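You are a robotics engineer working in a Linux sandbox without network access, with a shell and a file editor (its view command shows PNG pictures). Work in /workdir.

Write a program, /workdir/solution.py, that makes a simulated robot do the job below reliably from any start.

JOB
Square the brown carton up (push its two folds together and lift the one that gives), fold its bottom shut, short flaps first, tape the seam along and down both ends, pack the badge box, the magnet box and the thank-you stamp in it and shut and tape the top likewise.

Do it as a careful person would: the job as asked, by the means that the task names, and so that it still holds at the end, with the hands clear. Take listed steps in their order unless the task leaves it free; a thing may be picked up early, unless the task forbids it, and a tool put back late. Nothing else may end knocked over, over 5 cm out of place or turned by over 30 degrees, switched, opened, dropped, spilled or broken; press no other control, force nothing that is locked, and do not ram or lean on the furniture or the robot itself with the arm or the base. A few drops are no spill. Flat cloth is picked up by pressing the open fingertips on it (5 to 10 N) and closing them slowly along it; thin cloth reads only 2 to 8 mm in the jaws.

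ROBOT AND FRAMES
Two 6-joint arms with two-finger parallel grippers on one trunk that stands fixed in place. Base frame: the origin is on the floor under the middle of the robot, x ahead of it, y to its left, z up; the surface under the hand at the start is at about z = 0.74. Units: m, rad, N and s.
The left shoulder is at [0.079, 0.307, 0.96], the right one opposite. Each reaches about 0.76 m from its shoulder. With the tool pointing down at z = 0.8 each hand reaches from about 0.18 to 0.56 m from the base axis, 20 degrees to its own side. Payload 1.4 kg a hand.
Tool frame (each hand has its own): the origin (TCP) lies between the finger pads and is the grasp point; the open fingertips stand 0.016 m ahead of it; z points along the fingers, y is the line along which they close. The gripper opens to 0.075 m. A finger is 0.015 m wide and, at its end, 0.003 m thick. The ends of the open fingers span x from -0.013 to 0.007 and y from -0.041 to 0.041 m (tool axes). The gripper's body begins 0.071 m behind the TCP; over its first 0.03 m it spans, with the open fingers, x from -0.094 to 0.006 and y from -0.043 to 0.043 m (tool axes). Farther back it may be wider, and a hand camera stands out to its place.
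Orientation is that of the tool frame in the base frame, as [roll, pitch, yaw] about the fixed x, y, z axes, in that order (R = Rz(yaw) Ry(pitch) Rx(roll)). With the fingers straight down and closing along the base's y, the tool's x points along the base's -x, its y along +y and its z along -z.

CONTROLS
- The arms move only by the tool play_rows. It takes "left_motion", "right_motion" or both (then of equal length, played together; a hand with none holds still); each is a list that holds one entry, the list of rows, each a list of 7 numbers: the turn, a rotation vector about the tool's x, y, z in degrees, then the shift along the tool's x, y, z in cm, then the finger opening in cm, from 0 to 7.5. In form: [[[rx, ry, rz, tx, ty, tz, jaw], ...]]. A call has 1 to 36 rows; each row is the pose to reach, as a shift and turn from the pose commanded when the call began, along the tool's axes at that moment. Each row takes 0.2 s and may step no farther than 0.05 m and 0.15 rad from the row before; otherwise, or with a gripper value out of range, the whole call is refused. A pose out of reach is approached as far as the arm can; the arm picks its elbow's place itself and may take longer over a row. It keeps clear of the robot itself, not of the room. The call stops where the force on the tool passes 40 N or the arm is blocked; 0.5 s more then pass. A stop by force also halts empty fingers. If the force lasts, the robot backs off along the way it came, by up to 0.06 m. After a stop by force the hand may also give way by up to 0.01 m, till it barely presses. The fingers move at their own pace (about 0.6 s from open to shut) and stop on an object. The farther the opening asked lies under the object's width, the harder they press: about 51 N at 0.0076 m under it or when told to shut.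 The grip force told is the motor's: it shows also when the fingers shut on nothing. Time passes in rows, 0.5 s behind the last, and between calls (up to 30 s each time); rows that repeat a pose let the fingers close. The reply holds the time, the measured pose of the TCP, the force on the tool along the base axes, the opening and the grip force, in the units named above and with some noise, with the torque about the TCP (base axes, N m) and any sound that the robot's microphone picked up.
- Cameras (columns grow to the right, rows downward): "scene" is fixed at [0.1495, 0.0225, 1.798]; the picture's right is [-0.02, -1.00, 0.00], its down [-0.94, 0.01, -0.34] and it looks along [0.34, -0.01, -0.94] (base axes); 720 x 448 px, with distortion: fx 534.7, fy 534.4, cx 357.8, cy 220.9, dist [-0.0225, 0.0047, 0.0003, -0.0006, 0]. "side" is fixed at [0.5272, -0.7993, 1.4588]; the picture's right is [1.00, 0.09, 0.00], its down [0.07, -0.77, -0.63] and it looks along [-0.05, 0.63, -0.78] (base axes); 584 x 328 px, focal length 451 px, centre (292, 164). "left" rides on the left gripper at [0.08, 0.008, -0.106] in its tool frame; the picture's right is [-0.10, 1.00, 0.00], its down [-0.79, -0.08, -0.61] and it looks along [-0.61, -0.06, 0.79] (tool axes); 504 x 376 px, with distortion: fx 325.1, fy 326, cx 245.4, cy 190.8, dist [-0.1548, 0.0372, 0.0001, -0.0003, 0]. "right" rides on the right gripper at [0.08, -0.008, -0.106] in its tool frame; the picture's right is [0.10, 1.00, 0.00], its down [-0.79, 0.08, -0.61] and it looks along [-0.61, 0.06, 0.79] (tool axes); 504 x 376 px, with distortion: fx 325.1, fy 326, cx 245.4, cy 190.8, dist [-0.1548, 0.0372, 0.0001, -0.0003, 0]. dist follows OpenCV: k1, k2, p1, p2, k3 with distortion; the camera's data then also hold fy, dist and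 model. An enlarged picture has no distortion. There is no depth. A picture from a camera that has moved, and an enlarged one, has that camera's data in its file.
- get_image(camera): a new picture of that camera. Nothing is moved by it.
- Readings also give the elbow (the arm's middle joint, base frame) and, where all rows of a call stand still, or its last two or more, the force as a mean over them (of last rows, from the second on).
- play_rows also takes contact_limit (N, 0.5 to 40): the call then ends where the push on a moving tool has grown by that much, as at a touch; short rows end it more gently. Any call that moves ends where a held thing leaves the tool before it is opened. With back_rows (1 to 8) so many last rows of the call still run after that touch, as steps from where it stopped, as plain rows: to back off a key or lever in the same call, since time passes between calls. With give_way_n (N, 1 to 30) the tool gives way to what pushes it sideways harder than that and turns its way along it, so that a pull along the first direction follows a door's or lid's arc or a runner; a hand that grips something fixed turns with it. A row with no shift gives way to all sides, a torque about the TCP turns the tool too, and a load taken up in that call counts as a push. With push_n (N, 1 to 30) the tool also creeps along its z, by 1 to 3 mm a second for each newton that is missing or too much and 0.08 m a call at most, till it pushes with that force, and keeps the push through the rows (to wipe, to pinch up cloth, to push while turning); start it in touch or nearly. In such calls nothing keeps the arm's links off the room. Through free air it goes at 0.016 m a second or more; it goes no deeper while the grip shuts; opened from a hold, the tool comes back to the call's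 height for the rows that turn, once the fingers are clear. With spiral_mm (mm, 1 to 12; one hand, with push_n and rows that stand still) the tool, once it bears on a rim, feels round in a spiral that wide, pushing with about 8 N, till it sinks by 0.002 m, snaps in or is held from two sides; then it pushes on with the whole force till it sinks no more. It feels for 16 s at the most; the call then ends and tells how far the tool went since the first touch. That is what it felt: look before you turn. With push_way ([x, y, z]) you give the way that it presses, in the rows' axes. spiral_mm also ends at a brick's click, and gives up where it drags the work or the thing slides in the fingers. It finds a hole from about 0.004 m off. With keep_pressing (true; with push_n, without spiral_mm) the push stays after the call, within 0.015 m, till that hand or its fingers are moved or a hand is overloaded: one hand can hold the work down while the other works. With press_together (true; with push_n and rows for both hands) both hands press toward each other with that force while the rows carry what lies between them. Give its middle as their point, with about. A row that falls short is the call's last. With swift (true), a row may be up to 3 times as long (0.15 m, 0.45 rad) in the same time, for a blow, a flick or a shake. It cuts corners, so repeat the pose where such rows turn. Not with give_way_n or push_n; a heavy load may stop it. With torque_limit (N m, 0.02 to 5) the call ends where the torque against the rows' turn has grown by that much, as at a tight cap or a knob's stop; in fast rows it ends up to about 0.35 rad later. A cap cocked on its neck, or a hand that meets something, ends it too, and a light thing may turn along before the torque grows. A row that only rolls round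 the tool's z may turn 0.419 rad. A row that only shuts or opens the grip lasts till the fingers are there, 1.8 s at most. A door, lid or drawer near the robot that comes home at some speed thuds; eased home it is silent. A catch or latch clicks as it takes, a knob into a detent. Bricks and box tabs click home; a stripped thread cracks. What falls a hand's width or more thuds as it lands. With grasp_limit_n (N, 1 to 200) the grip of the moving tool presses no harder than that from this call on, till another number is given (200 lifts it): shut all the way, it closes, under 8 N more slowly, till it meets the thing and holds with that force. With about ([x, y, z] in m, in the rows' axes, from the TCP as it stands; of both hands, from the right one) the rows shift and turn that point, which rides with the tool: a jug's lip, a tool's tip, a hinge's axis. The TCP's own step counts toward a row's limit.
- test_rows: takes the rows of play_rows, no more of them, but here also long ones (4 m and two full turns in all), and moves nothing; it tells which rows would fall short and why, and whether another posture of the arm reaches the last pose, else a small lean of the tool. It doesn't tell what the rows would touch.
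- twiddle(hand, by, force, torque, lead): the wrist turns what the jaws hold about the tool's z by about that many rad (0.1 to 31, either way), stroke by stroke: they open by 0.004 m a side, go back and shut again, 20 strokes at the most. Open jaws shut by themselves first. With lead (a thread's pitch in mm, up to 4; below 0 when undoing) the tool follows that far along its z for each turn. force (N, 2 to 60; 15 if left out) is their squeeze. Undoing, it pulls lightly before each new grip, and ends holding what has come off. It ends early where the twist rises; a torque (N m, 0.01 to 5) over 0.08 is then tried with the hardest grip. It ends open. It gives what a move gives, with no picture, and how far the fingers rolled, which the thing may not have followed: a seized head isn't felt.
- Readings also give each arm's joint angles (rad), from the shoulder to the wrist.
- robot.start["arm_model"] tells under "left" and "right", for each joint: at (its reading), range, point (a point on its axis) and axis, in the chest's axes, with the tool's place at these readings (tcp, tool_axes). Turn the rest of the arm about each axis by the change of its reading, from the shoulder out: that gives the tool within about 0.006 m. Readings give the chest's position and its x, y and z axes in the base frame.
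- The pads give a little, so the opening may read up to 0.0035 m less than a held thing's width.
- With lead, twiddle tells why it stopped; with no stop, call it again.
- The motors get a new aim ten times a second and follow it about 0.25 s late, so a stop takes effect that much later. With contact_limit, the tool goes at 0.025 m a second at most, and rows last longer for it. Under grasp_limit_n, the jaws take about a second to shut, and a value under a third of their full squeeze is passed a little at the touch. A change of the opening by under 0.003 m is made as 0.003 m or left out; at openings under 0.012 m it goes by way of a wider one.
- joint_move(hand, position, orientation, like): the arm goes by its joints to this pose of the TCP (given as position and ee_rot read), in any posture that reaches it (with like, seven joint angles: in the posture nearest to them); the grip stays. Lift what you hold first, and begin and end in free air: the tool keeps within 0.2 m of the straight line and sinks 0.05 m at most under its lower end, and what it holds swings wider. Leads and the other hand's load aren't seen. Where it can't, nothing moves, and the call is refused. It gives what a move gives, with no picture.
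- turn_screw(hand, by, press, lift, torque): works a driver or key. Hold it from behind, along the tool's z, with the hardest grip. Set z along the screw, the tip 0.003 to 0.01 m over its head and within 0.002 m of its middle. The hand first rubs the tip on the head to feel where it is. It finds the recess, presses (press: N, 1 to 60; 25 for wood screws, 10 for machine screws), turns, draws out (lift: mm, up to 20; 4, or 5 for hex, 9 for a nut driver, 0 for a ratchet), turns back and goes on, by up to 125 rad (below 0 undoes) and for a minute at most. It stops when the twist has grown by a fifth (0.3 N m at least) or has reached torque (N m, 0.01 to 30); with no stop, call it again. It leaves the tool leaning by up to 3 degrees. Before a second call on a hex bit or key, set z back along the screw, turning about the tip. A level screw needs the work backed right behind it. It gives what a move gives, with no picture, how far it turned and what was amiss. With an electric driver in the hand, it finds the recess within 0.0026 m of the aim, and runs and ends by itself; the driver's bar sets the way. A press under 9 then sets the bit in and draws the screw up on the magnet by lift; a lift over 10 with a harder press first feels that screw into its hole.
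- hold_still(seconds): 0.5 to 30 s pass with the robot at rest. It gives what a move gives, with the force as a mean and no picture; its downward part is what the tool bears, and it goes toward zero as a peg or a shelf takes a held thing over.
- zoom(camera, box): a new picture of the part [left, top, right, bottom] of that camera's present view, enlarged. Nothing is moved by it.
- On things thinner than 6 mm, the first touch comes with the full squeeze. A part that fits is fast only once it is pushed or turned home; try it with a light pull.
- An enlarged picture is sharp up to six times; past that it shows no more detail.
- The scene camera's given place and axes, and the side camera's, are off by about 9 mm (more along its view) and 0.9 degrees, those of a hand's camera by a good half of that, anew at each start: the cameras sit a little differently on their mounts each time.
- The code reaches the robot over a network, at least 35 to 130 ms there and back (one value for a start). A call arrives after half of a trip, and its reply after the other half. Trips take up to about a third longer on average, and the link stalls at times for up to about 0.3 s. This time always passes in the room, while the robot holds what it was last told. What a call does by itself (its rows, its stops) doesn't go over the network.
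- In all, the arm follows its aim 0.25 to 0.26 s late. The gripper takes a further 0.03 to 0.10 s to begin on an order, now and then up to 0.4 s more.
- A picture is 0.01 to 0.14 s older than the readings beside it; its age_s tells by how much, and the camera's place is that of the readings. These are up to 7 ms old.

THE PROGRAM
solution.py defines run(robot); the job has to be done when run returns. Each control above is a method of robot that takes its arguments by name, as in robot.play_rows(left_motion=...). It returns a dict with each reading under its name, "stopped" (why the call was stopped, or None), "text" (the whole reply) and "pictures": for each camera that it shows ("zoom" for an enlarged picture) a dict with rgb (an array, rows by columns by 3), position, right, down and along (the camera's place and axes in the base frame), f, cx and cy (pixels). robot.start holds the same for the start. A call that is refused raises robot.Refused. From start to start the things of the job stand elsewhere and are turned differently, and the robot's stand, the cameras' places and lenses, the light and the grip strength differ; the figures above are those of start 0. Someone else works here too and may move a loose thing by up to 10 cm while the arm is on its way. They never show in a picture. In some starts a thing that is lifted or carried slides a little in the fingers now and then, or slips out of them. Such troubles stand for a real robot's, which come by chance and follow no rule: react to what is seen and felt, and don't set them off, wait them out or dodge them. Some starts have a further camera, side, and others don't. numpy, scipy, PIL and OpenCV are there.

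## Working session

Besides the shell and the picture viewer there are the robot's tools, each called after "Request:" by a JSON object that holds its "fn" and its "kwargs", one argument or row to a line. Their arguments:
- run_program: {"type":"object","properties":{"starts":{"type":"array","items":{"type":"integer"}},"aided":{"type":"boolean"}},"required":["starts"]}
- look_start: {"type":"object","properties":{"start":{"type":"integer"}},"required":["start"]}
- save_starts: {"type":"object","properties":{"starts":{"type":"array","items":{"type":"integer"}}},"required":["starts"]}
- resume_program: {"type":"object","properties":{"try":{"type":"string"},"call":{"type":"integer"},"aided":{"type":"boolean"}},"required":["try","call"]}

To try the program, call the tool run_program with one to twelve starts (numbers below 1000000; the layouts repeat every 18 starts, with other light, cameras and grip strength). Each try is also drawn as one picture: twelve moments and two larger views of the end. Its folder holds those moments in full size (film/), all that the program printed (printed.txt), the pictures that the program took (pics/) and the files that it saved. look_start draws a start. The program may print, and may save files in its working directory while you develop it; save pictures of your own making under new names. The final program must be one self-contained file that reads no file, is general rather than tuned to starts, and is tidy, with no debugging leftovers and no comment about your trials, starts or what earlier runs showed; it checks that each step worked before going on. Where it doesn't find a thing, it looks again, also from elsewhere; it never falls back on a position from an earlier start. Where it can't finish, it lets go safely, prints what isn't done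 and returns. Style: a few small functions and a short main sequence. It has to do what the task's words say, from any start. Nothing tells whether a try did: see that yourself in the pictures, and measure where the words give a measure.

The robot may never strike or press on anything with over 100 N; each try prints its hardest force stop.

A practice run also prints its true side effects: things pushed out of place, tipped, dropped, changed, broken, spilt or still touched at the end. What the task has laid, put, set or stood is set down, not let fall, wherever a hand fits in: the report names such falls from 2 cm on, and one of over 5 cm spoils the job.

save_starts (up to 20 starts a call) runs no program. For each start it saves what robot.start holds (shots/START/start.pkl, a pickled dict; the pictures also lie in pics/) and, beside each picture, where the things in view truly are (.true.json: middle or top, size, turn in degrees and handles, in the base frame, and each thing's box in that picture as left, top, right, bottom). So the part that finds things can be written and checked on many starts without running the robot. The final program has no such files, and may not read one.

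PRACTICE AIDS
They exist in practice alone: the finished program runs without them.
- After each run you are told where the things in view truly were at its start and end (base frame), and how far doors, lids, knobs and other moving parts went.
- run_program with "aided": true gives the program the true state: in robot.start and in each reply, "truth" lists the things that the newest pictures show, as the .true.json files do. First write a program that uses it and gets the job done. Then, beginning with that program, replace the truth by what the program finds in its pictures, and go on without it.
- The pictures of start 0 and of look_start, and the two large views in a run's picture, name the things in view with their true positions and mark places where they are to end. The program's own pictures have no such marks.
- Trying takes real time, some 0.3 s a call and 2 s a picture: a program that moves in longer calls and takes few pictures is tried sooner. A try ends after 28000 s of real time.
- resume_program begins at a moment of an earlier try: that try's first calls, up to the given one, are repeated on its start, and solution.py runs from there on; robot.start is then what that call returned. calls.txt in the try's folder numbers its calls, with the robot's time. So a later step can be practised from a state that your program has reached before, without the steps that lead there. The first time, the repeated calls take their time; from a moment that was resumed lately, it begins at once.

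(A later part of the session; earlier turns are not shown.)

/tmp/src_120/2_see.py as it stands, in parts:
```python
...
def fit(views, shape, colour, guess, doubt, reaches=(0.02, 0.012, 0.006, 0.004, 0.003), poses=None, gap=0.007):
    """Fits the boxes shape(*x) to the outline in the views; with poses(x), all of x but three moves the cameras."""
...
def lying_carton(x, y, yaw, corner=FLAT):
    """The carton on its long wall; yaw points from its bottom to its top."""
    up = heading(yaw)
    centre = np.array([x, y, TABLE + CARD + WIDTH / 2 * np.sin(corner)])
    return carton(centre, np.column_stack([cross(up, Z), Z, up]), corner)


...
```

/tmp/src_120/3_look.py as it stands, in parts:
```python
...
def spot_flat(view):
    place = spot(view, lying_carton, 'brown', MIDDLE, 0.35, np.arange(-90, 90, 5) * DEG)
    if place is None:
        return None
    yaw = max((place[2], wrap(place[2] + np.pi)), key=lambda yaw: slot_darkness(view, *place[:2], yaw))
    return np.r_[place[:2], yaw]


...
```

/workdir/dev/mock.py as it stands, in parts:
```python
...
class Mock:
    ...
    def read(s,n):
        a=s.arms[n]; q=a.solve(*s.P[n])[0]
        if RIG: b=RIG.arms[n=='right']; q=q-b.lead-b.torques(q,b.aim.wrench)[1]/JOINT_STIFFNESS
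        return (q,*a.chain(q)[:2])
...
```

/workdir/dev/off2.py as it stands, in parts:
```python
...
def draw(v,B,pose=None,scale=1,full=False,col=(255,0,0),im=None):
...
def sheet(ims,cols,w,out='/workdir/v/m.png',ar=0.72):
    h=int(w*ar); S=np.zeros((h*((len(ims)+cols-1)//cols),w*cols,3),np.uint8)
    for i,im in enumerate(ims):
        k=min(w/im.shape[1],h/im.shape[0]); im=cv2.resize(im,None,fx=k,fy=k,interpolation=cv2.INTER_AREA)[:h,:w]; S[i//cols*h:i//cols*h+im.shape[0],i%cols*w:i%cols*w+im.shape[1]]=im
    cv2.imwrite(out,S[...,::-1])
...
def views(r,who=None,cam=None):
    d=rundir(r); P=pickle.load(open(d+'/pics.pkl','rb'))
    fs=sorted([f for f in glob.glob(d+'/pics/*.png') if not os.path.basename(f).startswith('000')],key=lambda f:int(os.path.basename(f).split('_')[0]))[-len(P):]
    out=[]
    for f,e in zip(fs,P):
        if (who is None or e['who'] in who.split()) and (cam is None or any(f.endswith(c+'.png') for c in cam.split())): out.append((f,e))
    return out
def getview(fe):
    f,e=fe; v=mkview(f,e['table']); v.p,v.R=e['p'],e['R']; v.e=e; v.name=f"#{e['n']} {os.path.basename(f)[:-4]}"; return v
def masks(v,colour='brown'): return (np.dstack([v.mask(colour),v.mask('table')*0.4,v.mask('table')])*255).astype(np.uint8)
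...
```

```bash
cd /workdir && cat src/1_base.py
```

```text
"""Squares up a flat carton, folds and tapes its bottom, turns it over, packs it, and folds and tapes its top."""
from collections import namedtuple
from contextlib import suppress
from functools import partial
from itertools import product

import cv2
import numpy as np
from scipy.spatial.transform import Rotation

X, Y, Z = np.eye(3)
ZERO = np.zeros(3)
DEG = np.pi / 180
TABLE = 0.74


class Trouble(Exception):
    """A step did not go as planned."""


class OutOfReach(Trouble):
    """An arm has stopped short of where it was sent."""


def check(condition, trouble):
    if not condition:
        raise Trouble(trouble)


# ---- geometry

def turn(vector):
    return cv2.Rodrigues(np.asarray(vector, float))[0]


def turn_of(R):
    return cv2.Rodrigues(R)[0].ravel()


def norm(vector):
    return float(np.linalg.norm(vector))


def unit(vector):
    return np.asarray(vector, float) / norm(vector)


def cross(a, b):
    return np.array([a[1] * b[2] - a[2] * b[1], a[2] * b[0] - a[0] * b[2], a[0] * b[1] - a[1] * b[0]])


def heading(yaw):
    return np.array([np.cos(yaw), np.sin(yaw), 0])


def wrap(angle, period=2 * np.pi):
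    return (angle + period / 2) % period - period / 2


def frame(z, y):
    """The tool orientation that points along z and closes as nearly as it can along y."""
    z = unit(z)
    y = unit(y - z * (y @ z))
    return np.column_stack([cross(y, z), y, z])


def lean(towards, degrees):
    """Straight down, tipped towards a level direction."""
    return unit(towards) * np.sin(degrees * DEG) - Z * np.cos(degrees * DEG)


def between(a, b, share):
    return a[0] + (b[0] - a[0]) * share, a[1] @ turn(turn_of(a[1].T @ b[1]) * share)


# ---- the arms

Aim = namedtuple('Aim', 'p R jaw wrench', defaults=(None, np.zeros(6)))
OPEN = 0.075
TIP = np.array([0, 0, 0.016])
HAND_OUTLINE = np.array([[0.1, 0, -0.106], [-0.094, 0.043, -0.071], [-0.094, -0.043, -0.071], [0.006, 0.043, -0.071],
                         [0.006, -0.043, -0.071], [-0.044, 0.04, -0.166], [-0.044, -0.04, -0.166]])
JOINT_LOW = np.array([-2.583, -1.536, 0.035, -1.536, 0.035, -2.059])
JOINT_HIGH = np.array([3.019, 2.059, 3.054, 1.536, 3.107, 2.059])
JOINT_STIFFNESS = np.array([80, 80, 80, 10, 10, 10])
JOINT_FRICTION = np.radians([0.3, 1.3, 1.0, 1.2, 0.95, 0.85])
JOINT_FLEX = np.radians([0.03, 0.05, 0.1, 0.35, 0.6, 1.3])
# How far an arm may differ from its readings: joint zeros, joint flex, shoulder place and turn, camera place and turn.
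ARM_DOUBT = np.r_[np.radians([0.7, 1, 1, 3, 1.2, 2]), 0.5 * JOINT_FLEX, [0.008] * 3, [0.007] * 3, [0.004] * 3,
                  [0.006] * 3]
WRIST = np.array([0.044, 0, 0.1663])
FLANGE = turn(-90 * DEG * X)
UPPER_ARM, FOREARM, ELBOW_BEND = 0.264, np.hypot(0.06, 0.245), np.arctan2(0.06, 0.245)


def touch(point, R, force=ZERO, jaw=None, tip=TIP):
    """The aim that brings the tool's point tip to point and pushes with force there."""
    lever = R @ tip
    return Aim(point - lever, R, jaw, np.r_[force, cross(lever, force)])


def platform_room(p, R):
    """How far a hand is clear of the robot's platform, and the way that leads out of it."""
    points = p + HAND_OUTLINE @ R.T
    rooms = np.column_stack([points[:, 0] - 0.173, np.abs(points[:, 1]) - 0.43, points[:, 2] - 0.869])
    tightest = rooms[rooms.max(1).argmin()]
    return tightest.max(), np.eye(3)[tightest.argmax()] * [1, np.sign(p[1]), 1]


class Arm:
    """One arm: its kinematics, how it truly deviates from them, and what it was last told."""

    def __init__(self, name, side):
        self.name, self.side = name, side
        self.mirror = np.diag([1.0, -side, 1.0])
        self.shoulder = np.array([0.06, 0.3 * side, 0.96])
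        self.home = Aim(np.array([0.28, 0.38 * side, 1.06]), frame(lean(X, 25), Y))
        self.error = np.zeros(len(ARM_DOUBT))
        self.weight, self.weight_at, self.taken_from = 0.0, ZERO, None
        self.lead = np.zeros(6)
        self.read = self.sent = self.aim = self.gap = None

    def chain(self, q):
        """The ideal tool pose at these joint angles, with the joints' places and axes."""
        R = turn(q[0] * Z)
        places, axes = [ZERO, 0.02 * R[:, 0]], [Z] + [R[:, 1]] * 3
        for angle, link in zip(q[1:4], ([0, 0, UPPER_ARM], [-0.06, 0, 0.245], [0, 0, 0.074])):
            R = R @ turn(angle * Y)
            places.append(places[-1] + R @ link)
        axes.append(R[:, 0])
        R = R @ turn(q[4] * X)
        axes.append(R[:, 1])
        R = self.mirror @ R @ turn(q[5] * Y) @ FLANGE @ self.mirror
        places = np.array(places + places[-1:]) @ self.mirror + self.shoulder
        return places[-1] + R @ WRIST, R, places, -self.side * np.array(axes) @ self.mirror

    def solve(self, p, R):
        """The ideal joint angles for a tool pose, and how far the arm is from full stretch, where it shakes."""
        w = self.mirror @ (p - R @ WRIST - self.shoulder)
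        q1 = np.arctan2(w[1], w[0])
        M = turn(-q1 * Z) @ self.mirror @ R @ self.mirror
        q5, pitch = np.arccos(np.clip(M[1, 2], -1, 1)), (np.arctan2(M[0, 2], M[2, 2]) + 1) % (2 * np.pi) - 1
        M = (turn(pitch * Y) @ turn(q5 * X)).T @ M @ FLANGE.T
        out, up = np.hypot(w[0], w[1]) - 0.02 - 0.074 * np.sin(pitch), w[2] - 0.074 * np.cos(pitch)
        cosine = (out ** 2 + up ** 2 - UPPER_ARM ** 2 - FOREARM ** 2) / (2 * UPPER_ARM * FOREARM)
        bend = np.arccos(np.clip(cosine, -1, 1))
        q2 = np.arctan2(out, up) - np.arctan2(FOREARM * np.sin(bend), UPPER_ARM + FOREARM * np.cos(bend))
        q3 = bend + ELBOW_BEND
        q = np.array([q1, q2, q3, pitch - q2 - q3, q5, np.arctan2(M[0, 2], M[0, 0])])
        return q, UPPER_ARM + FOREARM - np.hypot(out, up)

    def torques(self, q, wrench):
        """Joint torques from the arm's own weight, and those that carry its load and push with wrench."""
        p, R, places, axes = self.chain(q)
        centres = np.array([ZERO, (places[1] + places[2]) / 2, (places[2] + places[3]) / 2, (places[3] + places[4]) / 2,
                            places[4] + 0.02 * R[:, 2], p + R @ [-0.03, 0, -0.09]])
        weights = 9.81 * np.array([[0], [1.2], [1.0], [0.45], [0.4], [0.7]])
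        levers = np.cumsum((weights * centres)[::-1], 0)[::-1] - np.cumsum(weights[::-1], 0)[::-1] * places
        force = wrench[:3] + self.weight * Z
        moment = wrench[3:] + cross(R @ self.weight_at, self.weight * Z)
        return (axes * np.cross(levers, -Z)).sum(1), (axes * (np.cross(p - places, force) + moment)).sum(1)

    def slack(self, q, wrench, error):
        """How far the links stand from the motors' angles."""
        own, work = self.torques(q, wrench)
        return error[:6] + (JOINT_FLEX + error[6:12]) * (own - work)

    def actual(self, q, wrench, error):
        """The true tool pose at these motor angles."""
        p, R = self.chain(q + self.slack(q, wrench, error))[:2]
        tilt = turn(error[15:18])
        return self.shoulder + error[12:15] + tilt @ (p - self.shoulder), tilt @ R

    def motors(self, aim):
        """The motor angles that truly reach an aim, and the room left to the arm's limits."""
        tilt = turn(-self.error[15:18])
        q, reach = self.solve(self.shoulder + tilt @ (aim.p - self.shoulder - self.error[12:15]), tilt @ aim.R)
        q = q - self.slack(q, aim.wrench, self.error)
        return q, min((q - JOINT_LOW).min(), (JOINT_HIGH - q).min(), 20 * (reach - 0.009))

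    def ease(self, aims, above=0.0):
        """How comfortably these aims can be reached, clear of the table and the robot's platform."""
        rooms = []
        for aim in aims:
            q, room = self.motors(aim)
            lowest = (aim.p + HAND_OUTLINE @ aim.R.T)[:, 2].min()
            rooms += [room, 8 * platform_room(*self.command(q, aim.wrench))[0], 8 * (lowest - TABLE - above)]
        return min(rooms)

    def easiest(self, plans, enough=0.15, least=-np.inf, above=0.0):
        """The first of these lists of aims that is easy enough, or else the easiest; None if all are too hard."""
        best = None
        for plan in plans:
            ease = self.ease(plan, above)
            if ease > least:
                best, least = plan, ease
            if ease >= enough:
                break
        return best

    def reachable(self, aims):
        """The first of these aims that is within reach, or else the one that is most nearly so."""
        return max(aims, key=lambda aim: min(self.motors(aim)[1], 0))

    def above(self, aim, height):
        """An aim higher up; and nearer the shoulder, if the arm is stretched."""
        inwards = unit((self.shoulder - aim.p) * [1, 1, 0])
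        return self.reachable(Aim(aim.p + height * (Z + slant * inwards), aim.R) for slant in (0, 0.6))

    def pose(self):
        return self.actual(self.read, self.aim.wrench, self.error)

    def point(self, tip=TIP):
        p, R = self.pose()
        return p + R @ tip

    def command(self, q, wrench):
        """The pose to ask for, so that the soft, sticky joints come to q and push with wrench."""
        q = q + self.lead + self.torques(q, wrench)[1] / JOINT_STIFFNESS
        return self.chain(np.clip(q, JOINT_LOW + 0.005, JOINT_HIGH - 0.005))[:2]

    def row(self, q, wrench, jaw):
        p, R = self.command(q, wrench)
        room, way_out = platform_room(p, R)
        return p - min(room, 0) * way_out, R, jaw

    def rows_to(self, aim, step, swing):
        joints = np.abs(self.motors(aim)[0] - self.motors(self.aim)[0]).max()
        angle = norm(turn_of(self.aim.R.T @ aim.R))
        return int(np.ceil(max(norm(aim.p - self.aim.p) / step, angle / swing, joints / 0.2)))

    def track(self, aim, count, by_joints):
        """The rows that lead to an aim, each a little ahead of the joints' friction."""
        start, aim = self.aim, aim._replace(jaw=self.aim.jaw if aim.jaw is None else aim.jaw)
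        first = previous = self.motors(start)[0]
        last, rows = self.motors(aim)[0], []
        for share in np.arange(1, count + 1) / count:
            wrench = start.wrench + (aim.wrench - start.wrench) * share
            q, room = self.motors(Aim(*between(start, aim, share), None, wrench))
            if by_joints or room < -0.05 or np.abs(q - previous).max() > 0.6:
                q = first + (last - first) * share
            self.lead = np.clip(self.lead + 6 * (q - previous), np.minimum(self.lead, -JOINT_FRICTION),
                                np.maximum(self.lead, JOINT_FRICTION))
            rows.append(self.row(q, wrench, aim.jaw))
            previous = q
        self.aim = aim
        return rows

    def nudge(self):
        """Rows that take out what the joints' friction has left of the way to the aim."""
        q = self.motors(self.aim)[0]
        miss = q - self.read
        pull = self.lead + miss
        lead = np.where((pull * miss > 0) & (np.abs(pull) > 0.7 * JOINT_FRICTION), pull,
                        0.9 * JOINT_FRICTION * np.sign(miss))
        self.lead = np.where(np.abs(miss) > 0.12 * JOINT_FRICTION, lead, self.lead)
        return [self.row(q, self.aim.wrench, self.aim.jaw)] * 2

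    def forget_aim(self):
        """Takes the place where the arm stands as its aim."""
        self.sent, self.lead = self.chain(self.read)[:2], np.zeros(6)
        self.aim = Aim(*self.actual(self.read, np.zeros(6), self.error), self.aim.jaw if self.aim else self.gap)


class Rig:
    """The robot's two arms and its cameras, and what is known of the things on the table."""

    def __init__(self, robot):
        self.robot = robot
        self.left, self.right = self.arms = Arm('left', 1), Arm('right', -1)
        self.scene_error = np.zeros(6)
        self.table_colour, self.heard, self.places = {}, [], {}
        self.upright, self.short_flaps, self.packed = False, 0, []
        self.scene = View(robot.start['pictures']['scene'])
        self.take_in(robot.start)
        for arm in self.arms:
            arm.forget_aim()

    def take_in(self, reply):
        for arm in self.arms:
            R = Rotation.from_euler('xyz', reply[arm.name + '_ee_rot']).as_matrix()
            joints = np.array(reply[arm.name + '_joint angles'])[[0, 1, 3, 4, 5, 6]]
            solved = arm.solve(np.array(reply[arm.name + '_position']), R)[0]
            arm.read = solved if np.abs(solved - joints).max() < 0.006 else joints
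            arm.gap = reply[arm.name + '_finger_gap']
        self.heard.append(str(reply.get('heard', '')))

    def send(self, plan, **options):
        """Plays rows of (position, orientation, jaw) for each arm in plan."""
        rows, last = {arm: [] for arm in plan}, {arm: arm.sent for arm in plan}
        for goals in zip(*plan.values()):
            count = 1 + int(max(max(norm(p - last[arm][0]) / 0.048, norm(turn_of(last[arm][1].T @ R)) / 0.145)
                                for arm, (p, R, _) in zip(plan, goals)))
            for arm, goal in zip(plan, goals):
                rows[arm] += [(*between(last[arm], goal, (i + 1) / count), goal[2]) for i in range(count)]
                last[arm] = goal
        total = len(next(iter(rows.values())))
        for part in np.array_split(np.arange(total), -(-total // 36)):
            motions = {}
            for arm in plan:
                p0, R0 = arm.sent
                motions[arm.name + '_motion'] = [[
                    np.r_[turn_of(R0.T @ R) / DEG, 100 * R0.T @ (p - p0), np.clip(100 * jaw, 0, 7.5)].tolist()
                    for p, R, jaw in rows[arm][part[0]:part[-1] + 1]]]
                arm.sent = rows[arm][part[-1]][:2]
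            reply = self.robot.play_rows(**motions, **options)
            self.take_in(reply)
            short = next((key for key in reply if 'out of reach' in key), None)
            if reply['stopped'] or short:
                for arm in self.arms if reply['stopped'] else plan:
                    arm.forget_aim()
                    with suppress(self.robot.Refused):
                        self.swing(arm, arm.aim)
                raise Trouble(reply['stopped']) if reply['stopped'] else OutOfReach(short)

    def move(self, legs, step=0.03, swing=0.1, rows=1, hold=1, by_joints=False):
        """Moves through legs, each a dict that gives some arms their next aim."""
        plan = {arm: [] for leg in legs for arm in leg}
        for leg in legs:
            count = max(rows, *(arm.rows_to(aim, step, swing) for arm, aim in leg.items()))
            for arm in plan:
                plan[arm] += arm.track(leg.get(arm, arm.aim), count, by_joints)
        self.send({arm: rows + rows[-1:] * hold for arm, rows in plan.items()})

    def go(self, arm, *aims, **pace):
        self.move([{arm: aim} for aim in aims], **pace)

    def travel(self, *legs, hold=0):
        self.move(legs, step=0.045, swing=0.14, hold=hold, by_joints=True)

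    def swing(self, arm, aim):
        """Lets the robot find its own way through free air; this also renews what the arm was last told."""
        q, arm.lead = arm.motors(aim)[0], np.zeros(6)
        p, R = arm.command(q, aim.wrench)
        reply = self.robot.joint_move(hand=arm.name, position=p.tolist(), like=np.insert(q, 2, 0).tolist(),
                                      orientation=Rotation.from_matrix(R).as_euler('xyz').tolist())
        arm.sent, arm.aim = (p, R), aim._replace(jaw=arm.aim.jaw)
        self.take_in(reply)

    def withdraw(self):
        """Stops pushing, and lifts the hands clear of whatever they were at."""
        poses = {arm: arm.pose() for arm in self.arms if norm(arm.aim.p - arm.home.p) > 0.01}
        height = max([0.02] + [0.98 - p[2] for p, _ in poses.values()])
        for back, up in ((0, 0), (0.02, 0.02), (0.02, height)) if poses else ():
            with suppress(Trouble):
                self.move([{arm: Aim(p - back * R[:, 2] + up * Z, R) for arm, (p, R) in poses.items()}], rows=3)

    def shift(self, shifts, **pace):
        """Moves arms by so much from their aims, pushing no more."""
        self.move([{arm: Aim(arm.aim.p + by, arm.aim.R) for arm, by in shifts.items()}], **{'hold': 0, **pace})

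    def grip(self, arms, jaw, rows=3, **options):
        for arm in arms:
            arm.aim = arm.aim._replace(jaw=jaw)
        for _ in range(2):
            with suppress(OutOfReach):
                return self.send({arm: [(*arm.sent, jaw)] * rows for arm in arms}, **options)

    def settle(self, arms, tolerance=0.002):
        for _ in range(2):
            plan = {arm: arm.nudge() for arm in arms
                    if norm(arm.pose()[0] - arm.aim.p) > tolerance and arm.motors(arm.aim)[1] > -0.15}
            if plan:
                self.send(plan)

    def span(self):
        return norm(self.left.point() - self.right.point())

    def rest(self):
        """Brings the hands up and aside, out of the scene camera's way."""
        leg = {arm: arm.home for arm in self.arms if norm(arm.aim.p - arm.home.p) > 0.01}
        if leg:
            self.travel(leg)

    def look(self, arm):
        """A picture from a hand's camera."""
        view = View(self.robot.get_image(camera=arm.name)['pictures'][arm.name], self.table_colour.get(arm.name))
        self.table_colour[arm.name] = view.table
        view.ride_on(arm)
        return view

    def overview(self, point=None, size=0.5):
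        """A picture from the scene camera, enlarged around point if one is given."""
        if point is None:
            picture = self.robot.get_image(camera='scene')['pictures']['scene']
        else:
            middle, half = self.scene.project(point), self.scene.K[0, 0] * size / 2 / norm(point - self.scene.p)
            box = np.clip([middle - half, middle + half], 0, self.scene.warm.shape[::-1]).ravel()
            picture = self.robot.zoom(camera='scene', box=[int(edge) for edge in box])['pictures']['zoom']
        view = View(picture, self.scene.table)
        view.p, view.R = view.placed(self.scene_error)
        return view
```

```bash
cd /workdir && cat src/2_see.py; cat src/9_main.py; cat dev/off2.py
```

```text
# ---- seeing

CORNERS = np.array([[i, j, k] for i in (-1, 1) for j in (-1, 1) for k in (-1, 1)]) / 2
EDGES = np.array([(a, a | b) for a in range(8) for b in (1, 2, 4) if not a & b])
SCENE_DOUBT = np.r_[[0.01] * 3, [0.012] * 3]


def ramp(value, low, high):
    return np.clip((value - low) / (high - low), 0, 1).astype(np.float32)


class View:
    """A picture without distortion, its camera's pose, and its colours relative to the table's."""

    def __init__(self, picture, table=None):
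        self.K = np.array([[picture['f'], 0, picture['cx']], [0, picture.get('fy', picture['f']), picture['cy']],
                           [0, 0, 1]])
        rgb = np.ascontiguousarray(picture['rgb'])
        if picture.get('dist') is not None:
            rgb = cv2.undistort(rgb, self.K, np.array(picture['dist'], float))
        u, _, v = np.linalg.svd(np.column_stack([picture['right'], picture['down'], picture['along']]))
        self.p, self.R = self.given = np.array(picture['position'], float), u @ v
        self.arm = None
        image = cv2.GaussianBlur(rgb.astype(np.float32), (0, 0), 0.8) + 4
        self.light = image.mean(2)
        warm = np.log(image[..., 0] / image[..., 2])
        green = np.log(image[..., 1] / np.sqrt(image[..., 0] * image[..., 2]))
        if table is None:
            plain = (self.light > 50) & (np.abs(green) < 0.1) & (warm > -0.6)
            plain &= warm < np.percentile(warm[plain], 3) + 0.09
            table = np.median(warm[plain]), np.median(green[plain])
        self.table, self.warm, self.green = table, warm - table[0], green - table[1]

    def mask(self, colour):
        """How well each pixel fits a colour, from 0 to 1."""
        warm, green = self.warm, self.green
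        if colour == 'table':
            return ramp(warm, 0.15, 0.09) * ramp(warm, -0.25, -0.15) * ramp(np.abs(green), 0.11, 0.08)
        if colour == 'brown':
            return ramp(warm, 0.42, 0.56) * ramp(np.abs(green), 0.25, 0.18)
        if colour == 'pink':
            return ramp(green, -0.1, -0.18)
        if colour == 'teal':
            return ramp(green, 0.09, 0.16) * ramp(warm, 0.15, 0)
        return np.maximum(self.mask('brown'), self.mask('teal'))

    def ride_on(self, arm):
        p, R = arm.chain(arm.read)[:2]
        self.arm, self.q, self.wrench = arm, arm.read, arm.aim.wrench
        self.mount = R.T @ (self.given[0] - p), R.T @ self.given[1]
        self.p, self.R = self.placed(arm.error)

    def placed(self, error):
        """The camera's true pose if the scene camera, or the arm it rides on, has this error."""
        if self.arm is None:
            return self.given[0] + error[:3], turn(error[3:]) @ self.given[1]
        p, R = self.arm.actual(self.q, self.wrench, error)
        return p + R @ (self.mount[0] + error[18:21]), R @ turn(error[21:]) @ self.mount[1]

    def project(self, points, pose=None):
        p, R = pose or (self.p, self.R)
        ahead = (points - p) @ R
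        return ahead[..., :2] / np.maximum(ahead[..., 2:], 0.01) * self.K[[0, 1], [0, 1]] + self.K[:2, 2]


def sample(image, pixels):
    pixels = pixels.astype(np.float32)
    return cv2.remap(image, pixels[..., 0], pixels[..., 1], cv2.INTER_LINEAR, borderValue=0)


def cuboid(centre, R, size):
    return centre + (CORNERS * size) @ R.T


def paint(shape, corners):
    """A mask of the boxes whose corners lie at these pixels."""
    mask = np.zeros(shape, np.uint8)
    for box in corners:
        cv2.fillConvexPoly(mask, cv2.convexHull(np.clip(box * 16, -2e6, 2e6).astype(np.int32)), 1, shift=4)
    return mask


def search(view, shape, colour, near, span, yaws, cell=0.003):
    """Slides the outline of shape(x, y, yaw) over a top view; returns the best score (2 at most) and its x, y, yaw."""
    boxes = shape(near[0], near[1], 0)
    level = (boxes[..., 2].max() + TABLE) / 2
    half = int((np.linalg.norm(boxes[..., :2] - near[:2], axis=2).max() + boxes[..., 2].max() - TABLE) / cell) + 6
    steps = np.arange(-half - int(span / cell), half + int(span / cell) + 1) * cell
    grid = np.dstack([*np.meshgrid(near[0] + steps, near[1] + steps), np.full((len(steps),) * 2, level)])
    pixels = view.project(grid)
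    table = sample(view.mask('table'), pixels)
    thing = cv2.morphologyEx(sample(view.mask(colour), pixels), cv2.MORPH_CLOSE, np.ones((13, 13))) * (1 - table)
    best = -np.inf, None
    for yaw in yaws:
        rays = shape(near[0], near[1], yaw) - view.p
        flat = view.p[:2] + rays[..., :2] * (level - view.p[2]) / rays[..., 2:]
        inside = paint((2 * half + 1,) * 2, (flat - near[:2]) / cell + half)
        ring = cv2.dilate(inside, np.ones((9, 9), np.uint8)) - inside
        template = (inside / inside.sum() - ring / ring.sum()).astype(np.float32)
        _, score, _, at = cv2.minMaxLoc(cv2.matchTemplate(thing - table, template, cv2.TM_CCORR))
        if score > best[0]:
            best = score, np.r_[near[:2] + steps[np.array(at) + half], yaw]
    return best


def outline(view, boxes, pose, gap):
    """Points on the boxes' outline in the picture: which they are, their pixels and their outward normals."""
    corners = view.project(boxes, pose)
    height, width = view.warm.shape
    covered = paint((2 * height, 2 * width), 2 * corners + 0.5)
    lengths = np.linalg.norm(boxes[:, EDGES[:, 0]] - boxes[:, EDGES[:, 1]], axis=2).ravel()
    counts = np.ceil(lengths / gap - 0.6).astype(int)
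    edge = np.repeat(np.arange(counts.size), counts)
    share = (np.arange(edge.size) - np.repeat(np.cumsum(counts) - counts, counts) + 0.5) / counts[edge]
    box, (start, end) = edge // 12, EDGES[edge % 12].T
    pixels = view.project(on_edges(boxes, box, start, end, share), pose)
    normals = (corners[box, end] - corners[box, start])[:, ::-1] * [1, -1]
    normals /= np.linalg.norm(normals, axis=1)[:, None] + 1e-9
    normals *= np.sign(((pixels - corners[box].mean(1)) * normals).sum(1))[:, None]
    keep = np.einsum('nkc,nc->nk', corners[box] - pixels[:, None], normals).max(1) < 0.05
    keep &= (pixels > 3).all(1) & (pixels < [width - 4, height - 4]).all(1)
    for distance in (1, 4):
        beyond = np.round(2 * (pixels + distance * normals) + 0.5).astype(int)
        keep &= covered[np.clip(beyond[:, 1], 0, 2 * height - 1), np.clip(beyond[:, 0], 0, 2 * width - 1)] == 0
    return [part[keep] for part in (box, start, end, share)], pixels[keep], normals[keep]


def on_edges(boxes, box, start, end, share):
    return boxes[box, start] + share[:, None] * (boxes[box, end] - boxes[box, start])


def find_edges(thing, table, pixels, normals, reach):
    """Where the thing gives way to bare table, along each normal; and whether it does."""
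    steps = np.arange(-int(reach) - 5, int(reach) + 6.0)
    inner, outer = (sample(mask, pixels[:, None] + steps[:, None] * normals[:, None]) for mask in (thing, table))
    inner, outer = (np.lib.stride_tricks.sliding_window_view(line, 11, 1) for line in (inner, outer))
    score = np.minimum(inner[..., :4].mean(2), outer[..., 7:].mean(2))
    best, each = np.argmax(score - 0.15 * np.abs(steps[5:-5]) / reach, 1), np.arange(len(pixels))
    offsets = steps[5:-5][best] + (inner - outer)[each, best].sum(1) / 2
    return pixels + offsets[:, None] * normals, score[each, best] > 0.5


Fit = namedtuple('Fit', 'x doubt seen matched')


def fit(views, shape, colour, guess, doubt, reaches=(0.02, 0.012, 0.006, 0.004, 0.003), poses=None, gap=0.007):
    """Fits the boxes shape(*x) to the outline in the views; with poses(x), all of x but three moves the cameras."""
    guess, doubt, count = np.array(guess, float), np.array(doubt, float), 3 if poses else len(guess)
    poses = poses or (lambda x: [(view.p, view.R) for view in views])
    masks, x = [(view.mask(colour), view.mask('table')) for view in views], guess
    for reach in reaches:
        boxes, edges, total = shape(*x[:count]), [], 0
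        for view, mask, pose in zip(views, masks, poses(x)):
            scale = norm(boxes.mean((0, 1)) - pose[0]) / view.K[0, 0]
            which, pixels, normals = outline(view, boxes, pose, gap)
            found, good = find_edges(*mask, pixels, normals, max(3, reach / scale)) if len(pixels) else (pixels, [])
            edges.append(([part[good] for part in which], found[good], scale * normals[good]))
            total += len(pixels)

        def misses(x):
            boxes = shape(*x[:count])
            return np.concatenate([((view.project(on_edges(boxes, *which), pose) - found) * normals).sum(1)
                                   for view, pose, (which, found, normals) in zip(views, poses(x), edges)])

        miss, change = misses(x), np.zeros(len(x))
        slopes = np.column_stack([(misses(x + 1e-3 * step) - miss) / 1e-3 for step in np.diag(doubt)])
        for spread in np.geomspace(reach, reach / 4, 5):
            weights = 1 / (1 + ((miss + slopes @ change) / spread) ** 2) ** 2 / max(reach / 3, 0.002) ** 2
            certainty = slopes.T @ (weights[:, None] * slopes) + np.eye(len(x))
            change = np.linalg.solve(certainty, -slopes.T @ (weights * miss) - (x - guess) / doubt)
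        x = x + change * doubt
    good = int((np.abs(miss + slopes @ change) < 0.002).sum())
    return Fit(x, doubt * np.sqrt(np.diag(np.linalg.inv(certainty))), good / max(total, 1), good / max(len(miss), 1))


# ---- the shapes of the things

LENGTH, WIDTH, FLAP, CARD = 0.22, 0.15, 0.075, 0.0035
LONG_WALL, SHORT_WALL = 0.101, 0.094
STRAIGHT, SHUT = np.zeros(4), np.radians([95, 95, 90, 90])
FLAT = 2 * DEG
Item = namedtuple('Item', 'name colour size')
MAGNET = Item('magnet box', 'teal', (0.085, 0.045, 0.035))
BADGE = Item('badge box', 'pink', (0.075, 0.05, 0.03))
STAMP = Item('thank-you stamp', 'brown', (0.06, 0.04, 0.025))
ITEMS = MAGNET, BADGE, STAMP


def carton(centre, R, corner=90 * DEG, lower=STRAIGHT, upper=STRAIGHT):
    """Walls and flaps as boxes. R's columns run along, across and up it; flaps go by walls +x, -x, +y, -y."""
    across, boxes = heading(corner), []
    walls = ((LENGTH / 2 * X, across, cross(across, Z), WIDTH, SHORT_WALL),
             (-LENGTH / 2 * X, across, cross(Z, across), WIDTH, SHORT_WALL),
             (WIDTH / 2 * across, X, Y, LENGTH, LONG_WALL), (-WIDTH / 2 * across, X, -Y, LENGTH, LONG_WALL))
    for (middle, along, out, width, height), *folds in zip(walls, lower, upper):
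        middle = middle + CARD / 2 * out
        boxes.append(cuboid(middle, np.column_stack([along, out, Z]), (width, CARD, height)))
        for end, fold in zip((-Z, Z), folds):
            flap = end * np.cos(fold) - out * np.sin(fold)
            boxes.append(cuboid(middle + end * height / 2 + 0.038 * flap,
                                np.column_stack([along, cross(flap, along), flap]), (width - 0.007, CARD, FLAP)))
    return centre + np.array(boxes) @ R.T


def lying_carton(x, y, yaw, corner=FLAT):
    """The carton on its long wall; yaw points from its bottom to its top."""
    up = heading(yaw)
    centre = np.array([x, y, TABLE + CARD + WIDTH / 2 * np.sin(corner)])
    return carton(centre, np.column_stack([cross(up, Z), Z, up]), corner)


def item_shape(item):
    return lambda x, y, yaw: cuboid([x, y, TABLE + item.size[2] / 2], turn(yaw * Z), item.size)[None]


# ---- the job

def back_off(rig):
    """Frees both hands, puts back what they hold, and brings them up and aside."""
    failures = Trouble, rig.robot.Refused
    for arm in rig.arms:
        if arm.gap < 0.015 or not arm.taken_from:
            arm.weight = 0.0
            with suppress(*failures):
                let_go(rig, arm, arm.gap + 0.01)
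    rig.withdraw()
    for arm in sorted(rig.arms, key=lambda arm: bool(arm.taken_from)):
        for _ in range(3):
            if arm.taken_from:
                with suppress(*failures):
                    put_back(rig, arm)
        with suppress(*failures):
            rig.swing(arm, arm.home)


def attempt(rig, step, tries=7):
    for _ in range(tries):
        try:
            step(rig)
            return True
        except (Trouble, rig.robot.Refused) as trouble:
            print(f'{step.__name__}: {trouble}')
            note('TROUBLE', step.__name__, trouble)  #dev
            back_off(rig)
    return False


JOB = (('measure the arms and cameras', calibrate),
       ('make room', clear_table),
       ('square the carton up', square),
       ('stand it bottom up', stand),
       ("fold the bottom's short flaps", fold_short_flaps),
       ("fold the bottom's long flaps", fold_long_flaps),
       ('tape the bottom', tape),
       ('turn the carton over', turn_over),
       ('pack the three things', pack),
       ("fold the top's short flaps", fold_short_flaps),
       ("fold the top's long flaps", fold_long_flaps),
       ('tape the top', tape))


def run(robot):
    rig = Rig(robot)
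    for done, (_, step) in enumerate(JOB):
        if not attempt(rig, step):
            print('Not done:', '; '.join(task for task, _ in JOB[done:]))
            return
    print('The carton is packed and taped shut.')
STEPS = 'calibrate clear_table square stand fold_short_flaps fold_long_flaps tape turn_over pack fold_short_flaps2 fold_long_flaps2 tape2'.split()  #dev
import glob,os,json,pickle,sys,time
if os.path.exists('/workdir/v/m.png'): os.remove('/workdir/v/m.png')
for f in sorted(glob.glob('/workdir/src/[0-8]_*.py')): exec(compile(open(f).read(),f,'exec'))
np.set_printoptions(precision=3,suppress=True,linewidth=200)
def loadpic(f):
    c=json.load(open(f[:-4]+'.json')); c['rgb']=np.ascontiguousarray(cv2.imread(f)[...,::-1]); return c
def mkview(f,table=None):
    c=loadpic(f); v=View(c,table); v.rgb=cv2.undistort(c['rgb'],v.K,np.array(c['dist'],float)) if c.get('dist') else c['rgb']; return v
def draw(v,B,pose=None,scale=1,full=False,col=(255,0,0),im=None):
    im=cv2.resize(v.rgb,None,fx=scale,fy=scale) if im is None else im
    if B is None: return im
    if full:
        for b in v.project(B,pose):
            for i,j in EDGES: cv2.line(im,*[tuple(np.clip(np.round((b[k]+0.5)*scale-0.5),-9999,9999).astype(int).tolist()) for k in(i,j)],col,1)
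    else:
        for q in outline(v,B,pose,0.005)[1]: cv2.circle(im,tuple(np.round((q+0.5)*scale-0.5).astype(int).tolist()),1,col,-1)
    return im
def sheet(ims,cols,w,out='/workdir/v/m.png',ar=0.72):
    h=int(w*ar); S=np.zeros((h*((len(ims)+cols-1)//cols),w*cols,3),np.uint8)
    for i,im in enumerate(ims):
        k=min(w/im.shape[1],h/im.shape[0]); im=cv2.resize(im,None,fx=k,fy=k,interpolation=cv2.INTER_AREA)[:h,:w]; S[i//cols*h:i//cols*h+im.shape[0],i%cols*w:i%cols*w+im.shape[1]]=im
    cv2.imwrite(out,S[...,::-1])
def true_flat(T):
    P=[];Q=[]
    for k,q in(('c',(-0.075,0)),('c back wall',(0.075,0)),('c left wall',(-0.11,0)),('c back top flap',(0.075,0.0888)),('c back bottom flap',(0.075,-0.0888)),('c front top flap',(-0.075,0.0888)),('c front bottom flap',(-0.075,-0.0888)),('c left top flap',(-0.11,0.085)),('c left bottom flap',(-0.11,-0.085))):
        if k in T: P.append(T[k]['centre'][:2]); Q.append((q[1],-q[0]))
    P=np.array(P);Q=np.array(Q); zp=(P-P.mean(0))@[1,1j]; zq=(Q-Q.mean(0))@[1,1j]; yaw=np.angle((zp*zq.conj()).sum())
    return np.array((*(P.mean(0)-turn(yaw*Z)[:2,:2]@Q.mean(0)),yaw))
LAY=pickle.load(open('/workdir/dev/lay.pkl','rb'))
def rundir(r):
    r,*st=str(r).split(':'); return glob.glob('/workdir/runs/%03d_start%s'%(int(r),st[0] if st else '*'))[0]
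def views(r,who=None,cam=None):
    d=rundir(r); P=pickle.load(open(d+'/pics.pkl','rb'))
    fs=sorted([f for f in glob.glob(d+'/pics/*.png') if not os.path.basename(f).startswith('000')],key=lambda f:int(os.path.basename(f).split('_')[0]))[-len(P):]
    out=[]
    for f,e in zip(fs,P):
        if (who is None or e['who'] in who.split()) and (cam is None or any(f.endswith(c+'.png') for c in cam.split())): out.append((f,e))
    return out
def getview(fe):
    f,e=fe; v=mkview(f,e['table']); v.p,v.R=e['p'],e['R']; v.e=e; v.name=f"#{e['n']} {os.path.basename(f)[:-4]}"; return v
def masks(v,colour='brown'): return (np.dstack([v.mask(colour),v.mask('table')*0.4,v.mask('table')])*255).astype(np.uint8)
def label(im,t): im=im.copy(); cv2.putText(im,t,(4,im.shape[1]//22),0,im.shape[1]/700,(255,255,0),max(1,im.shape[1]//400)); return im
def rigof(r,step):
    d,state,name=pickle.loads(pickle.load(open(rundir(r)+'/snaps.pkl','rb'))[step][1]); A=Arm('left',1),Arm('right',-1)
    for a,st in zip(A,state['arms']): a.__dict__.update(st); a.aim=Aim(*a.aim)
    return A,state
```

```bash
cd /workdir && sed -n 60,75p runs/120_start63/log.txt | cut -c1-260; ls runs/120_start63 | head -30; ls runs/120_start63/pics | head -30
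```

```text
#59 pic right survey
#60 46s survey 
#61 pic scene calibrate
  TROUBLE calibrate the carton moved while it was measured
#62 47s let_go 
#63 48s let_go 
#64 49s back_off 
#65 50s back_off 
#66 51s calibrate 
#67 51s calibrate 
#68 pic scene views_around
#69 pic scene find_flat
#70 54s survey |l[273 -129 924] e[-5 0 5]3d F[0 -1 1] g75 
#71 55s survey |l[275 -131 927] e[-3 -2 8]2d F[0 0 1] g75 
#72 pic left survey
#73 56s survey |l[306 54 884] e[2 6 -13]4d F[1 -2 -1] g75 
calls.txt
film
film.png
log.txt
pics
pics.pkl
printed.txt
snaps.pkl
solution.py
000_left.json
000_left.png
000_right.json
000_right.png
000_scene.json
000_scene.png
000_side.json
000_side.png
003_scene.json
003_scene.png
004_zoom.json
004_zoom.png
007_left.json
007_left.png
011_left.json
011_left.png
014_left.json
014_left.png
017_left.json
017_left.png
021_left.json
021_left.png
024_left.json
024_left.png
028_left.json
028_left.png
031_left.json
031_left.png
034_left.json
034_left.png
```

```bash
cd /workdir && cat > /tmp/a.py <<'E'
exec(open('/workdir/dev/off2.py').read())
V=views('120:63',None,'zoom')
ims=[]
for fe in V[:6]:
    v=getview(fe)
    f=fit([v],lying_carton,'brown',[0.307,-0.124,0] if 0 else spot_flat(getview(views('120:63',None,'scene')[0])),[0.02,0.02,0.1])
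    print(v.name,fe[1]['who'],f)
    if len(ims)<4: ims+= [draw(v,lying_carton(*f.x)),masks(v)]
sheet(ims,2,600,ar=0.9)
E
python3 /tmp/a.py
```

```text
#4 004_zoom find_flat Fit(x=array([ 0.325, -0.21 ,  0.14 ]), doubt=array([0.001, 0.001, 0.004]), seen=0.3005464480874317, matched=0.48672566371681414)
#61 068_zoom calibrate Fit(x=array([ 0.325, -0.21 ,  0.141]), doubt=array([0.001, 0.001, 0.004]), seen=0.30978260869565216, matched=0.504424778761062)
#69 077_zoom find_flat Fit(x=array([ 0.325, -0.21 ,  0.14 ]), doubt=array([0.001, 0.001, 0.004]), seen=0.3172043010752688, matched=0.5130434782608696)
#126 141_zoom calibrate Fit(x=array([ 0.325, -0.21 ,  0.141]), doubt=array([0.001, 0.001, 0.004]), seen=0.30978260869565216, matched=0.504424778761062)
#134 150_zoom find_flat Fit(x=array([ 0.325, -0.21 ,  0.141]), doubt=array([0.001, 0.001, 0.004]), seen=0.30601092896174864, matched=0.5)
#191 213_zoom calibrate Fit(x=array([ 0.325, -0.21 ,  0.141]), doubt=array([0.001, 0.001, 0.004]), seen=0.30978260869565216, matched=0.5089285714285714)
```

View /workdir/v/m.png

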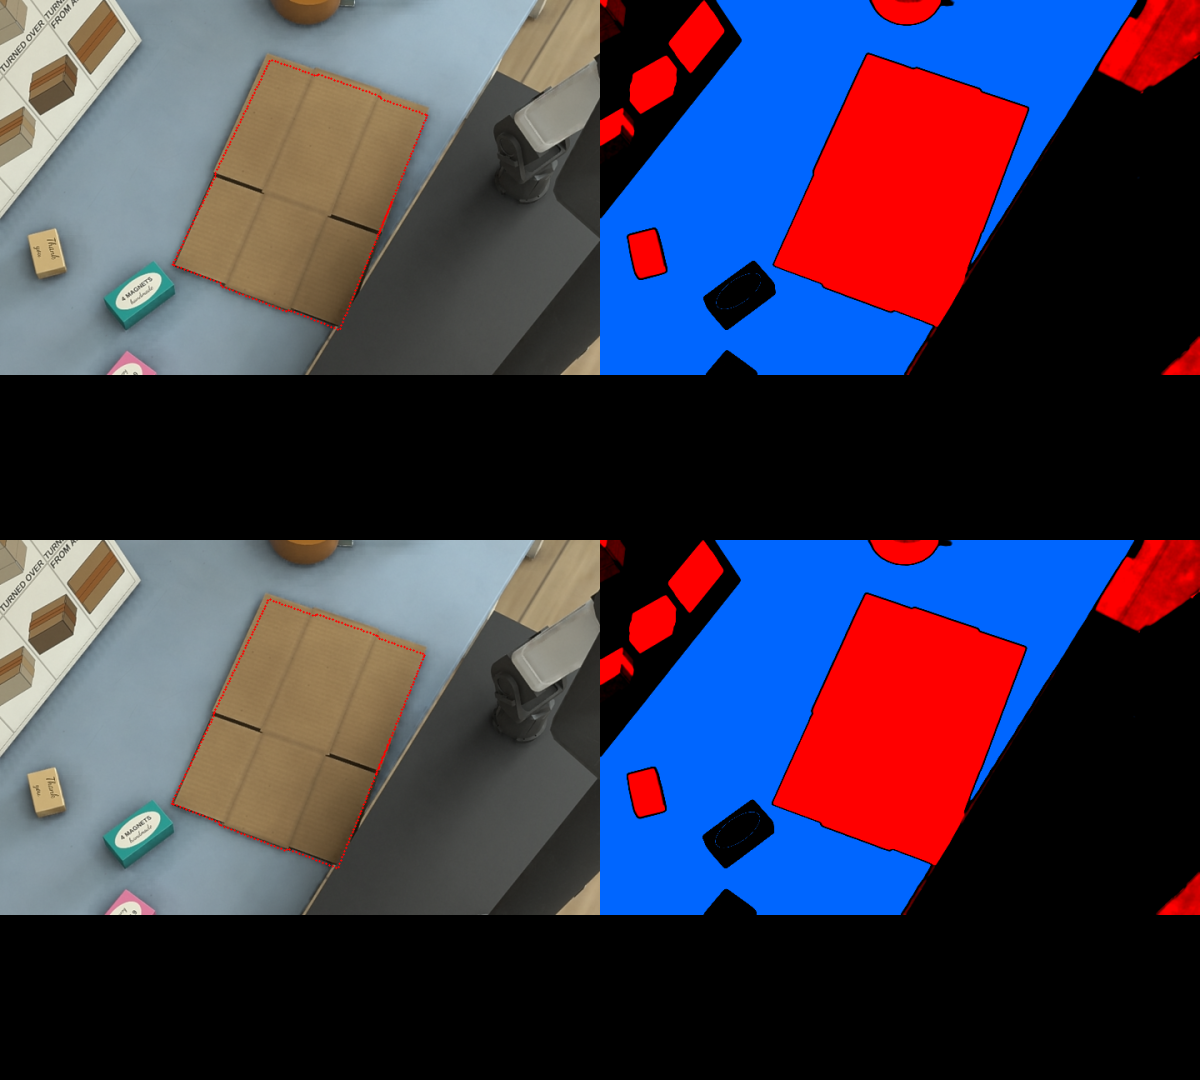

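```bash
cd /workdir && cat src/4_items.py src/8_u_pack.py; grep -n "find_flat\|spot_flat\|spot(" src/*
```

```text
# ---- the three things to pack

GENTLE = 15
ASIDE = 0.3


def spot_item(item, view, near=np.array([0.45, 0.15]), span=0.35):
    return spot(view, item_shape(item), item.colour, near, span, np.arange(-90, 90, 10) * DEG,
                least=1.3 if item is STAMP else 1.0)


def grasps(item, place, ways):
    """For each lean, sideways lean and twist in ways: a pose to look from, and the grasp of an item."""
    for forward, sideways, twist in ways:
        for yaw in sorted((place[2], place[2] + np.pi), key=lambda yaw: -np.cos(yaw)):
            along = heading(yaw + twist * DEG)
            R = turn(sideways * DEG * along) @ frame(lean(along, forward), cross(Z, along))
            p = on_table(place, max(0.023 + 0.0002 * abs(sideways), item.size[2] - 0.005) - 0.0001 * forward)
            yield [Aim(p - R @ [-0.025, 0, 0.1], R, OPEN), Aim(p, R)]


def plan_grasp(rig, item, upright, place):
    """The arm and its aims for taking an item: squarely with the left hand if it can, else in any way that holds."""
    ways = [(forward, 0, 0) for forward in ((0,) if upright else (0, 10, 20, 30, -10))]
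    plan = rig.left.easiest(grasps(item, place, ways), 0.1, 0.04, above=0.04)
    if plan:
        return rig.left, plan
    twists = (0, 20, -20, 90) if item.size[0] < 0.065 else (0, 20, -20)
    ways = sorted(((forward, sideways, twist) for forward in range(0, 60, 10) for sideways in (0, 15, -15)
                   for twist in twists), key=lambda way: way[0] + 2 * abs(way[1]) + 2 * abs(wrap(way[2], 90)))
    for least in (0.05, -0.02):
        for arm in rig.arms:
            plan = arm.easiest(grasps(item, place, ways), 0.1, least, above=0.005)
            if plan:
                return arm, plan
    raise Trouble(f'the {item.name} is out of reach')


def reach_for(rig, name, searcher, spotter, planner):
    """Brings open fingers round a thing, looking at it from close by first; returns the arm."""
    place = rig.places.pop(name, None)
    for looks in range(5):
        place = find(rig, searcher, name, spotter) if place is None else place
        arm, (above, grasp) = planner(place)
        rig.travel({**{other: other.home for other in rig.arms}, arm: above}, hold=1)
        expected, place = place, spotter(rig.look(arm), place, 0.13)
        note('item', name, place)  #dev
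        if place is None and looks:
            place = expected  # Glare can hide it from close by, though it was just seen there.
        if place is None:
            continue
        turned = wrap(place[2] - expected[2], np.pi)
        if norm((place - expected)[:2]) < 0.02 and abs(turned) < 0.15:
            R = turn(turned * Z)
            grasp = Aim(on_table(place) + R @ (grasp.p - on_table(expected)), R @ grasp.R, OPEN)
            rig.go(arm, grasp._replace(p=grasp.p + 0.035 * Z), step=0.02)
            rig.settle([arm], 0.003)
            rig.go(arm, grasp, step=0.012)
            rig.places[name] = place
            return arm
    raise Trouble(f'the {name} could not be taken')


def take(rig, item, upright=False):
    """Takes an item; returns the arm that holds it."""
    arm = reach_for(rig, item.name, rig.left, partial(spot_item, item), partial(plan_grasp, rig, item, upright))
    rig.grip([arm], 0, rows=5, grasp_limit_n=GENTLE)
    check(0.018 < arm.gap < 0.07, f'the {item.name} is not in the fingers')
    arm.taken_from = arm.aim
    return arm


def let_go(rig, arm, jaw):
    arm.taken_from = None
    rig.grip([arm], jaw, grasp_limit_n=200)


def put_back(rig, arm):
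    """Sets what a hand holds down where it was taken from."""
    p, R = arm.taken_from[:2]
    rig.travel({arm: arm.above(arm.taken_from, 0.15)})
    rig.go(arm, Aim(p + 0.03 * Z, R), step=0.02)
    rig.go(arm, Aim(p + 0.002 * Z, R), step=0.007)
    arm.weight = 0.0
    rig.go(arm, Aim(p, R), rows=2)
    let_go(rig, arm, arm.gap + 0.028)
    rig.go(arm, arm.above(arm.aim, 0.08), hold=0)


def free_spots(rig, item):
    """Places with room for an item, those well to the left first."""
    others = [rig.places[other.name][:2] for other in ITEMS if other is not item and other.name in rig.places]
    x, y, yaw = rig.places['carton']
    spots = [np.array([ahead, left]) for left in (0.325, 0.37, 0.25, 0.18, 0.11, 0.04, -0.02)
             for ahead in np.arange(0.28, 0.53, 0.02)]
    return [spot for spot in spots if all(norm(spot - other) > 0.098 for other in others)
            and (np.abs((spot - [x, y]) @ turn(yaw * Z)[:2, :2]) > [0.185, 0.24]).any()]


def set_aside(rig, item, arm):
    """Sets the item in the hand down as far out of the carton's way as the arm can."""
    held, yaw = arm.aim, wrap(rig.places[item.name][2], np.pi)
    down, = arm.easiest(([Aim(on_table(spot, held.p[2] - TABLE + 0.002), turn(by * Z) @ held.R)]
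                         for spot in free_spots(rig, item) for by in (-yaw, np.pi - yaw, -yaw / 2)), 0.05, above=0.005)
    rig.go(arm, Aim(held.p + 0.045 * Z, held.R), Aim(down.p + 0.045 * Z, down.R), swing=0.14, hold=0)
    check(arm.gap > 0.018, f'the {item.name} slipped from the fingers')
    rig.go(arm, down, step=0.012)
    let_go(rig, arm, OPEN)
    rig.go(arm, arm.above(down, 0.08), hold=0)
    rig.places[item.name] = np.r_[down.p[:2], yaw + turn_of(down.R @ held.R.T)[2]]


def clear_table(rig):
    """Makes room for the carton."""
    rig.rest()
    view = rig.overview()
    for item in ITEMS:
        place = spot_item(item, view)
        rig.places[item.name] = find(rig, rig.left, item.name, partial(spot_item, item)) if place is None else place
    for item in sorted(ITEMS, key=lambda item: norm(rig.places[item.name][:2] - [0.3, ASIDE])):
        for _ in range(3):
            x, y, _ = rig.places[item.name]
            if y < ASIDE or not 0.27 < x < 0.53:
                set_aside(rig, item, take(rig, item))



# ---- packing

Slot = namedtuple('Slot', 'item v level lean')
SLOTS = Slot(BADGE, 0.025, 0, 0), Slot(MAGNET, -0.035, 0, 7), Slot(STAMP, 0.023, BADGE.size[2], 0)
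FLOOR = TABLE + 2 * CARD + 0.001


def take_upright(rig, item):
    """Takes an item from straight above with the left hand, after laying it within that hand's reach if need be."""
    for _ in range(3):
        arm = take(rig, item, upright=True)
        along = heading(rig.places[item.name][2])
        if arm is rig.left and arm.aim.R[2, 2] < -0.999 and abs(arm.aim.R[:, 0] @ along) > 0.99:
            return arm
        set_aside(rig, item, arm)
    raise Trouble(f'the {item.name} cannot be taken from above')


def way_in(box, slot, height):
    """The aims that lower the hand to a slot. It only just fits in the carton, lengthwise."""
    levels = 0.975, 0.89, 0.835, FLOOR + slot.level + height
    return [Aim(box.at(0.006, share * slot.v, z - box.c[2]), turn(-(slot.lean + more) * DEG * box.u) @ frame(-Z, box.v))
            for z, share, more in zip(levels, (0.5, 0.8, 1, 1), (16, 6, 0, 0))]


def seen_inside(rig, box, item):
    view = rig.overview(box.c, 0.4)
    u, v = np.meshgrid(np.arange(-0.105, 0.105, 0.002), np.arange(-0.072, 0.072, 0.002))
    area = sample(view.mask(item.colour), view.project(box.at(u[..., None], v[..., None], -0.065))).sum() * 0.002 ** 2
    note('inside', item.name, round(area / item.size[0] / item.size[1], 2))  #dev
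    return area > 0.15 * item.size[0] * item.size[1]


def put_in(rig, slot):
    item = slot.item
    arm = take_upright(rig, item)
    rig.shift({arm: 0.09 * Z})
    way = way_in(find_box(rig), slot, arm.taken_from.p[2] - TABLE)
    check(arm.ease(way) > -0.15, 'the carton is out of reach')
    rig.travel({arm: way[0]}, hold=1)
    check(arm.gap > 0.018, f'the {item.name} slipped from the fingers')
    try:
        rig.go(arm, *way[1:3], step=0.015)
        rig.settle([arm])
        rig.go(arm, way[3], step=0.008)
        note('in', rig.look(arm) and item.name)  #dev
        check(arm.pose()[0][2] < way[3].p[2] + 0.02, f'the {item.name} does not go down into the carton')
        let_go(rig, arm, item.size[1] + 0.008)
    finally:
        if arm.gap < 0.018 or not arm.taken_from:
            rig.packed.append(item.name)
    rig.go(arm, *way[2::-1], step=0.02, hold=0)


def pack(rig):
    """Sets the two boxes side by side in the carton, and the stamp on top."""
    for slot in SLOTS:
        box = bring_to_work_place(rig)
        if slot.item is not STAMP and seen_inside(rig, box, slot.item):
            rig.packed.append(slot.item.name)
        if slot.item.name not in rig.packed:
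            put_in(rig, slot)
src/3_look.py:36:def spot(view, shape, colour, near, span, yaws, least=1.0):
src/3_look.py:75:def spot_flat(view):
src/3_look.py:76:    place = spot(view, lying_carton, 'brown', MIDDLE, 0.35, np.arange(-90, 90, 5) * DEG)
src/3_look.py:83:def find_flat(rig):
src/3_look.py:85:    place = find(rig, rig.right, 'carton', spot_flat)
src/3_look.py:112:    place, view = find_flat(rig)
src/4_items.py:9:    return spot(view, item_shape(item), item.colour, near, span, np.arange(-90, 90, 10) * DEG,
src/5_square.py:34:        place = rig.places['carton'] = find_flat(rig)[0]
src/8_tape.py:33:    return spot(view, lying_gun, 'brown or teal', near, span, np.arange(-90, 91, 6) * DEG)
```

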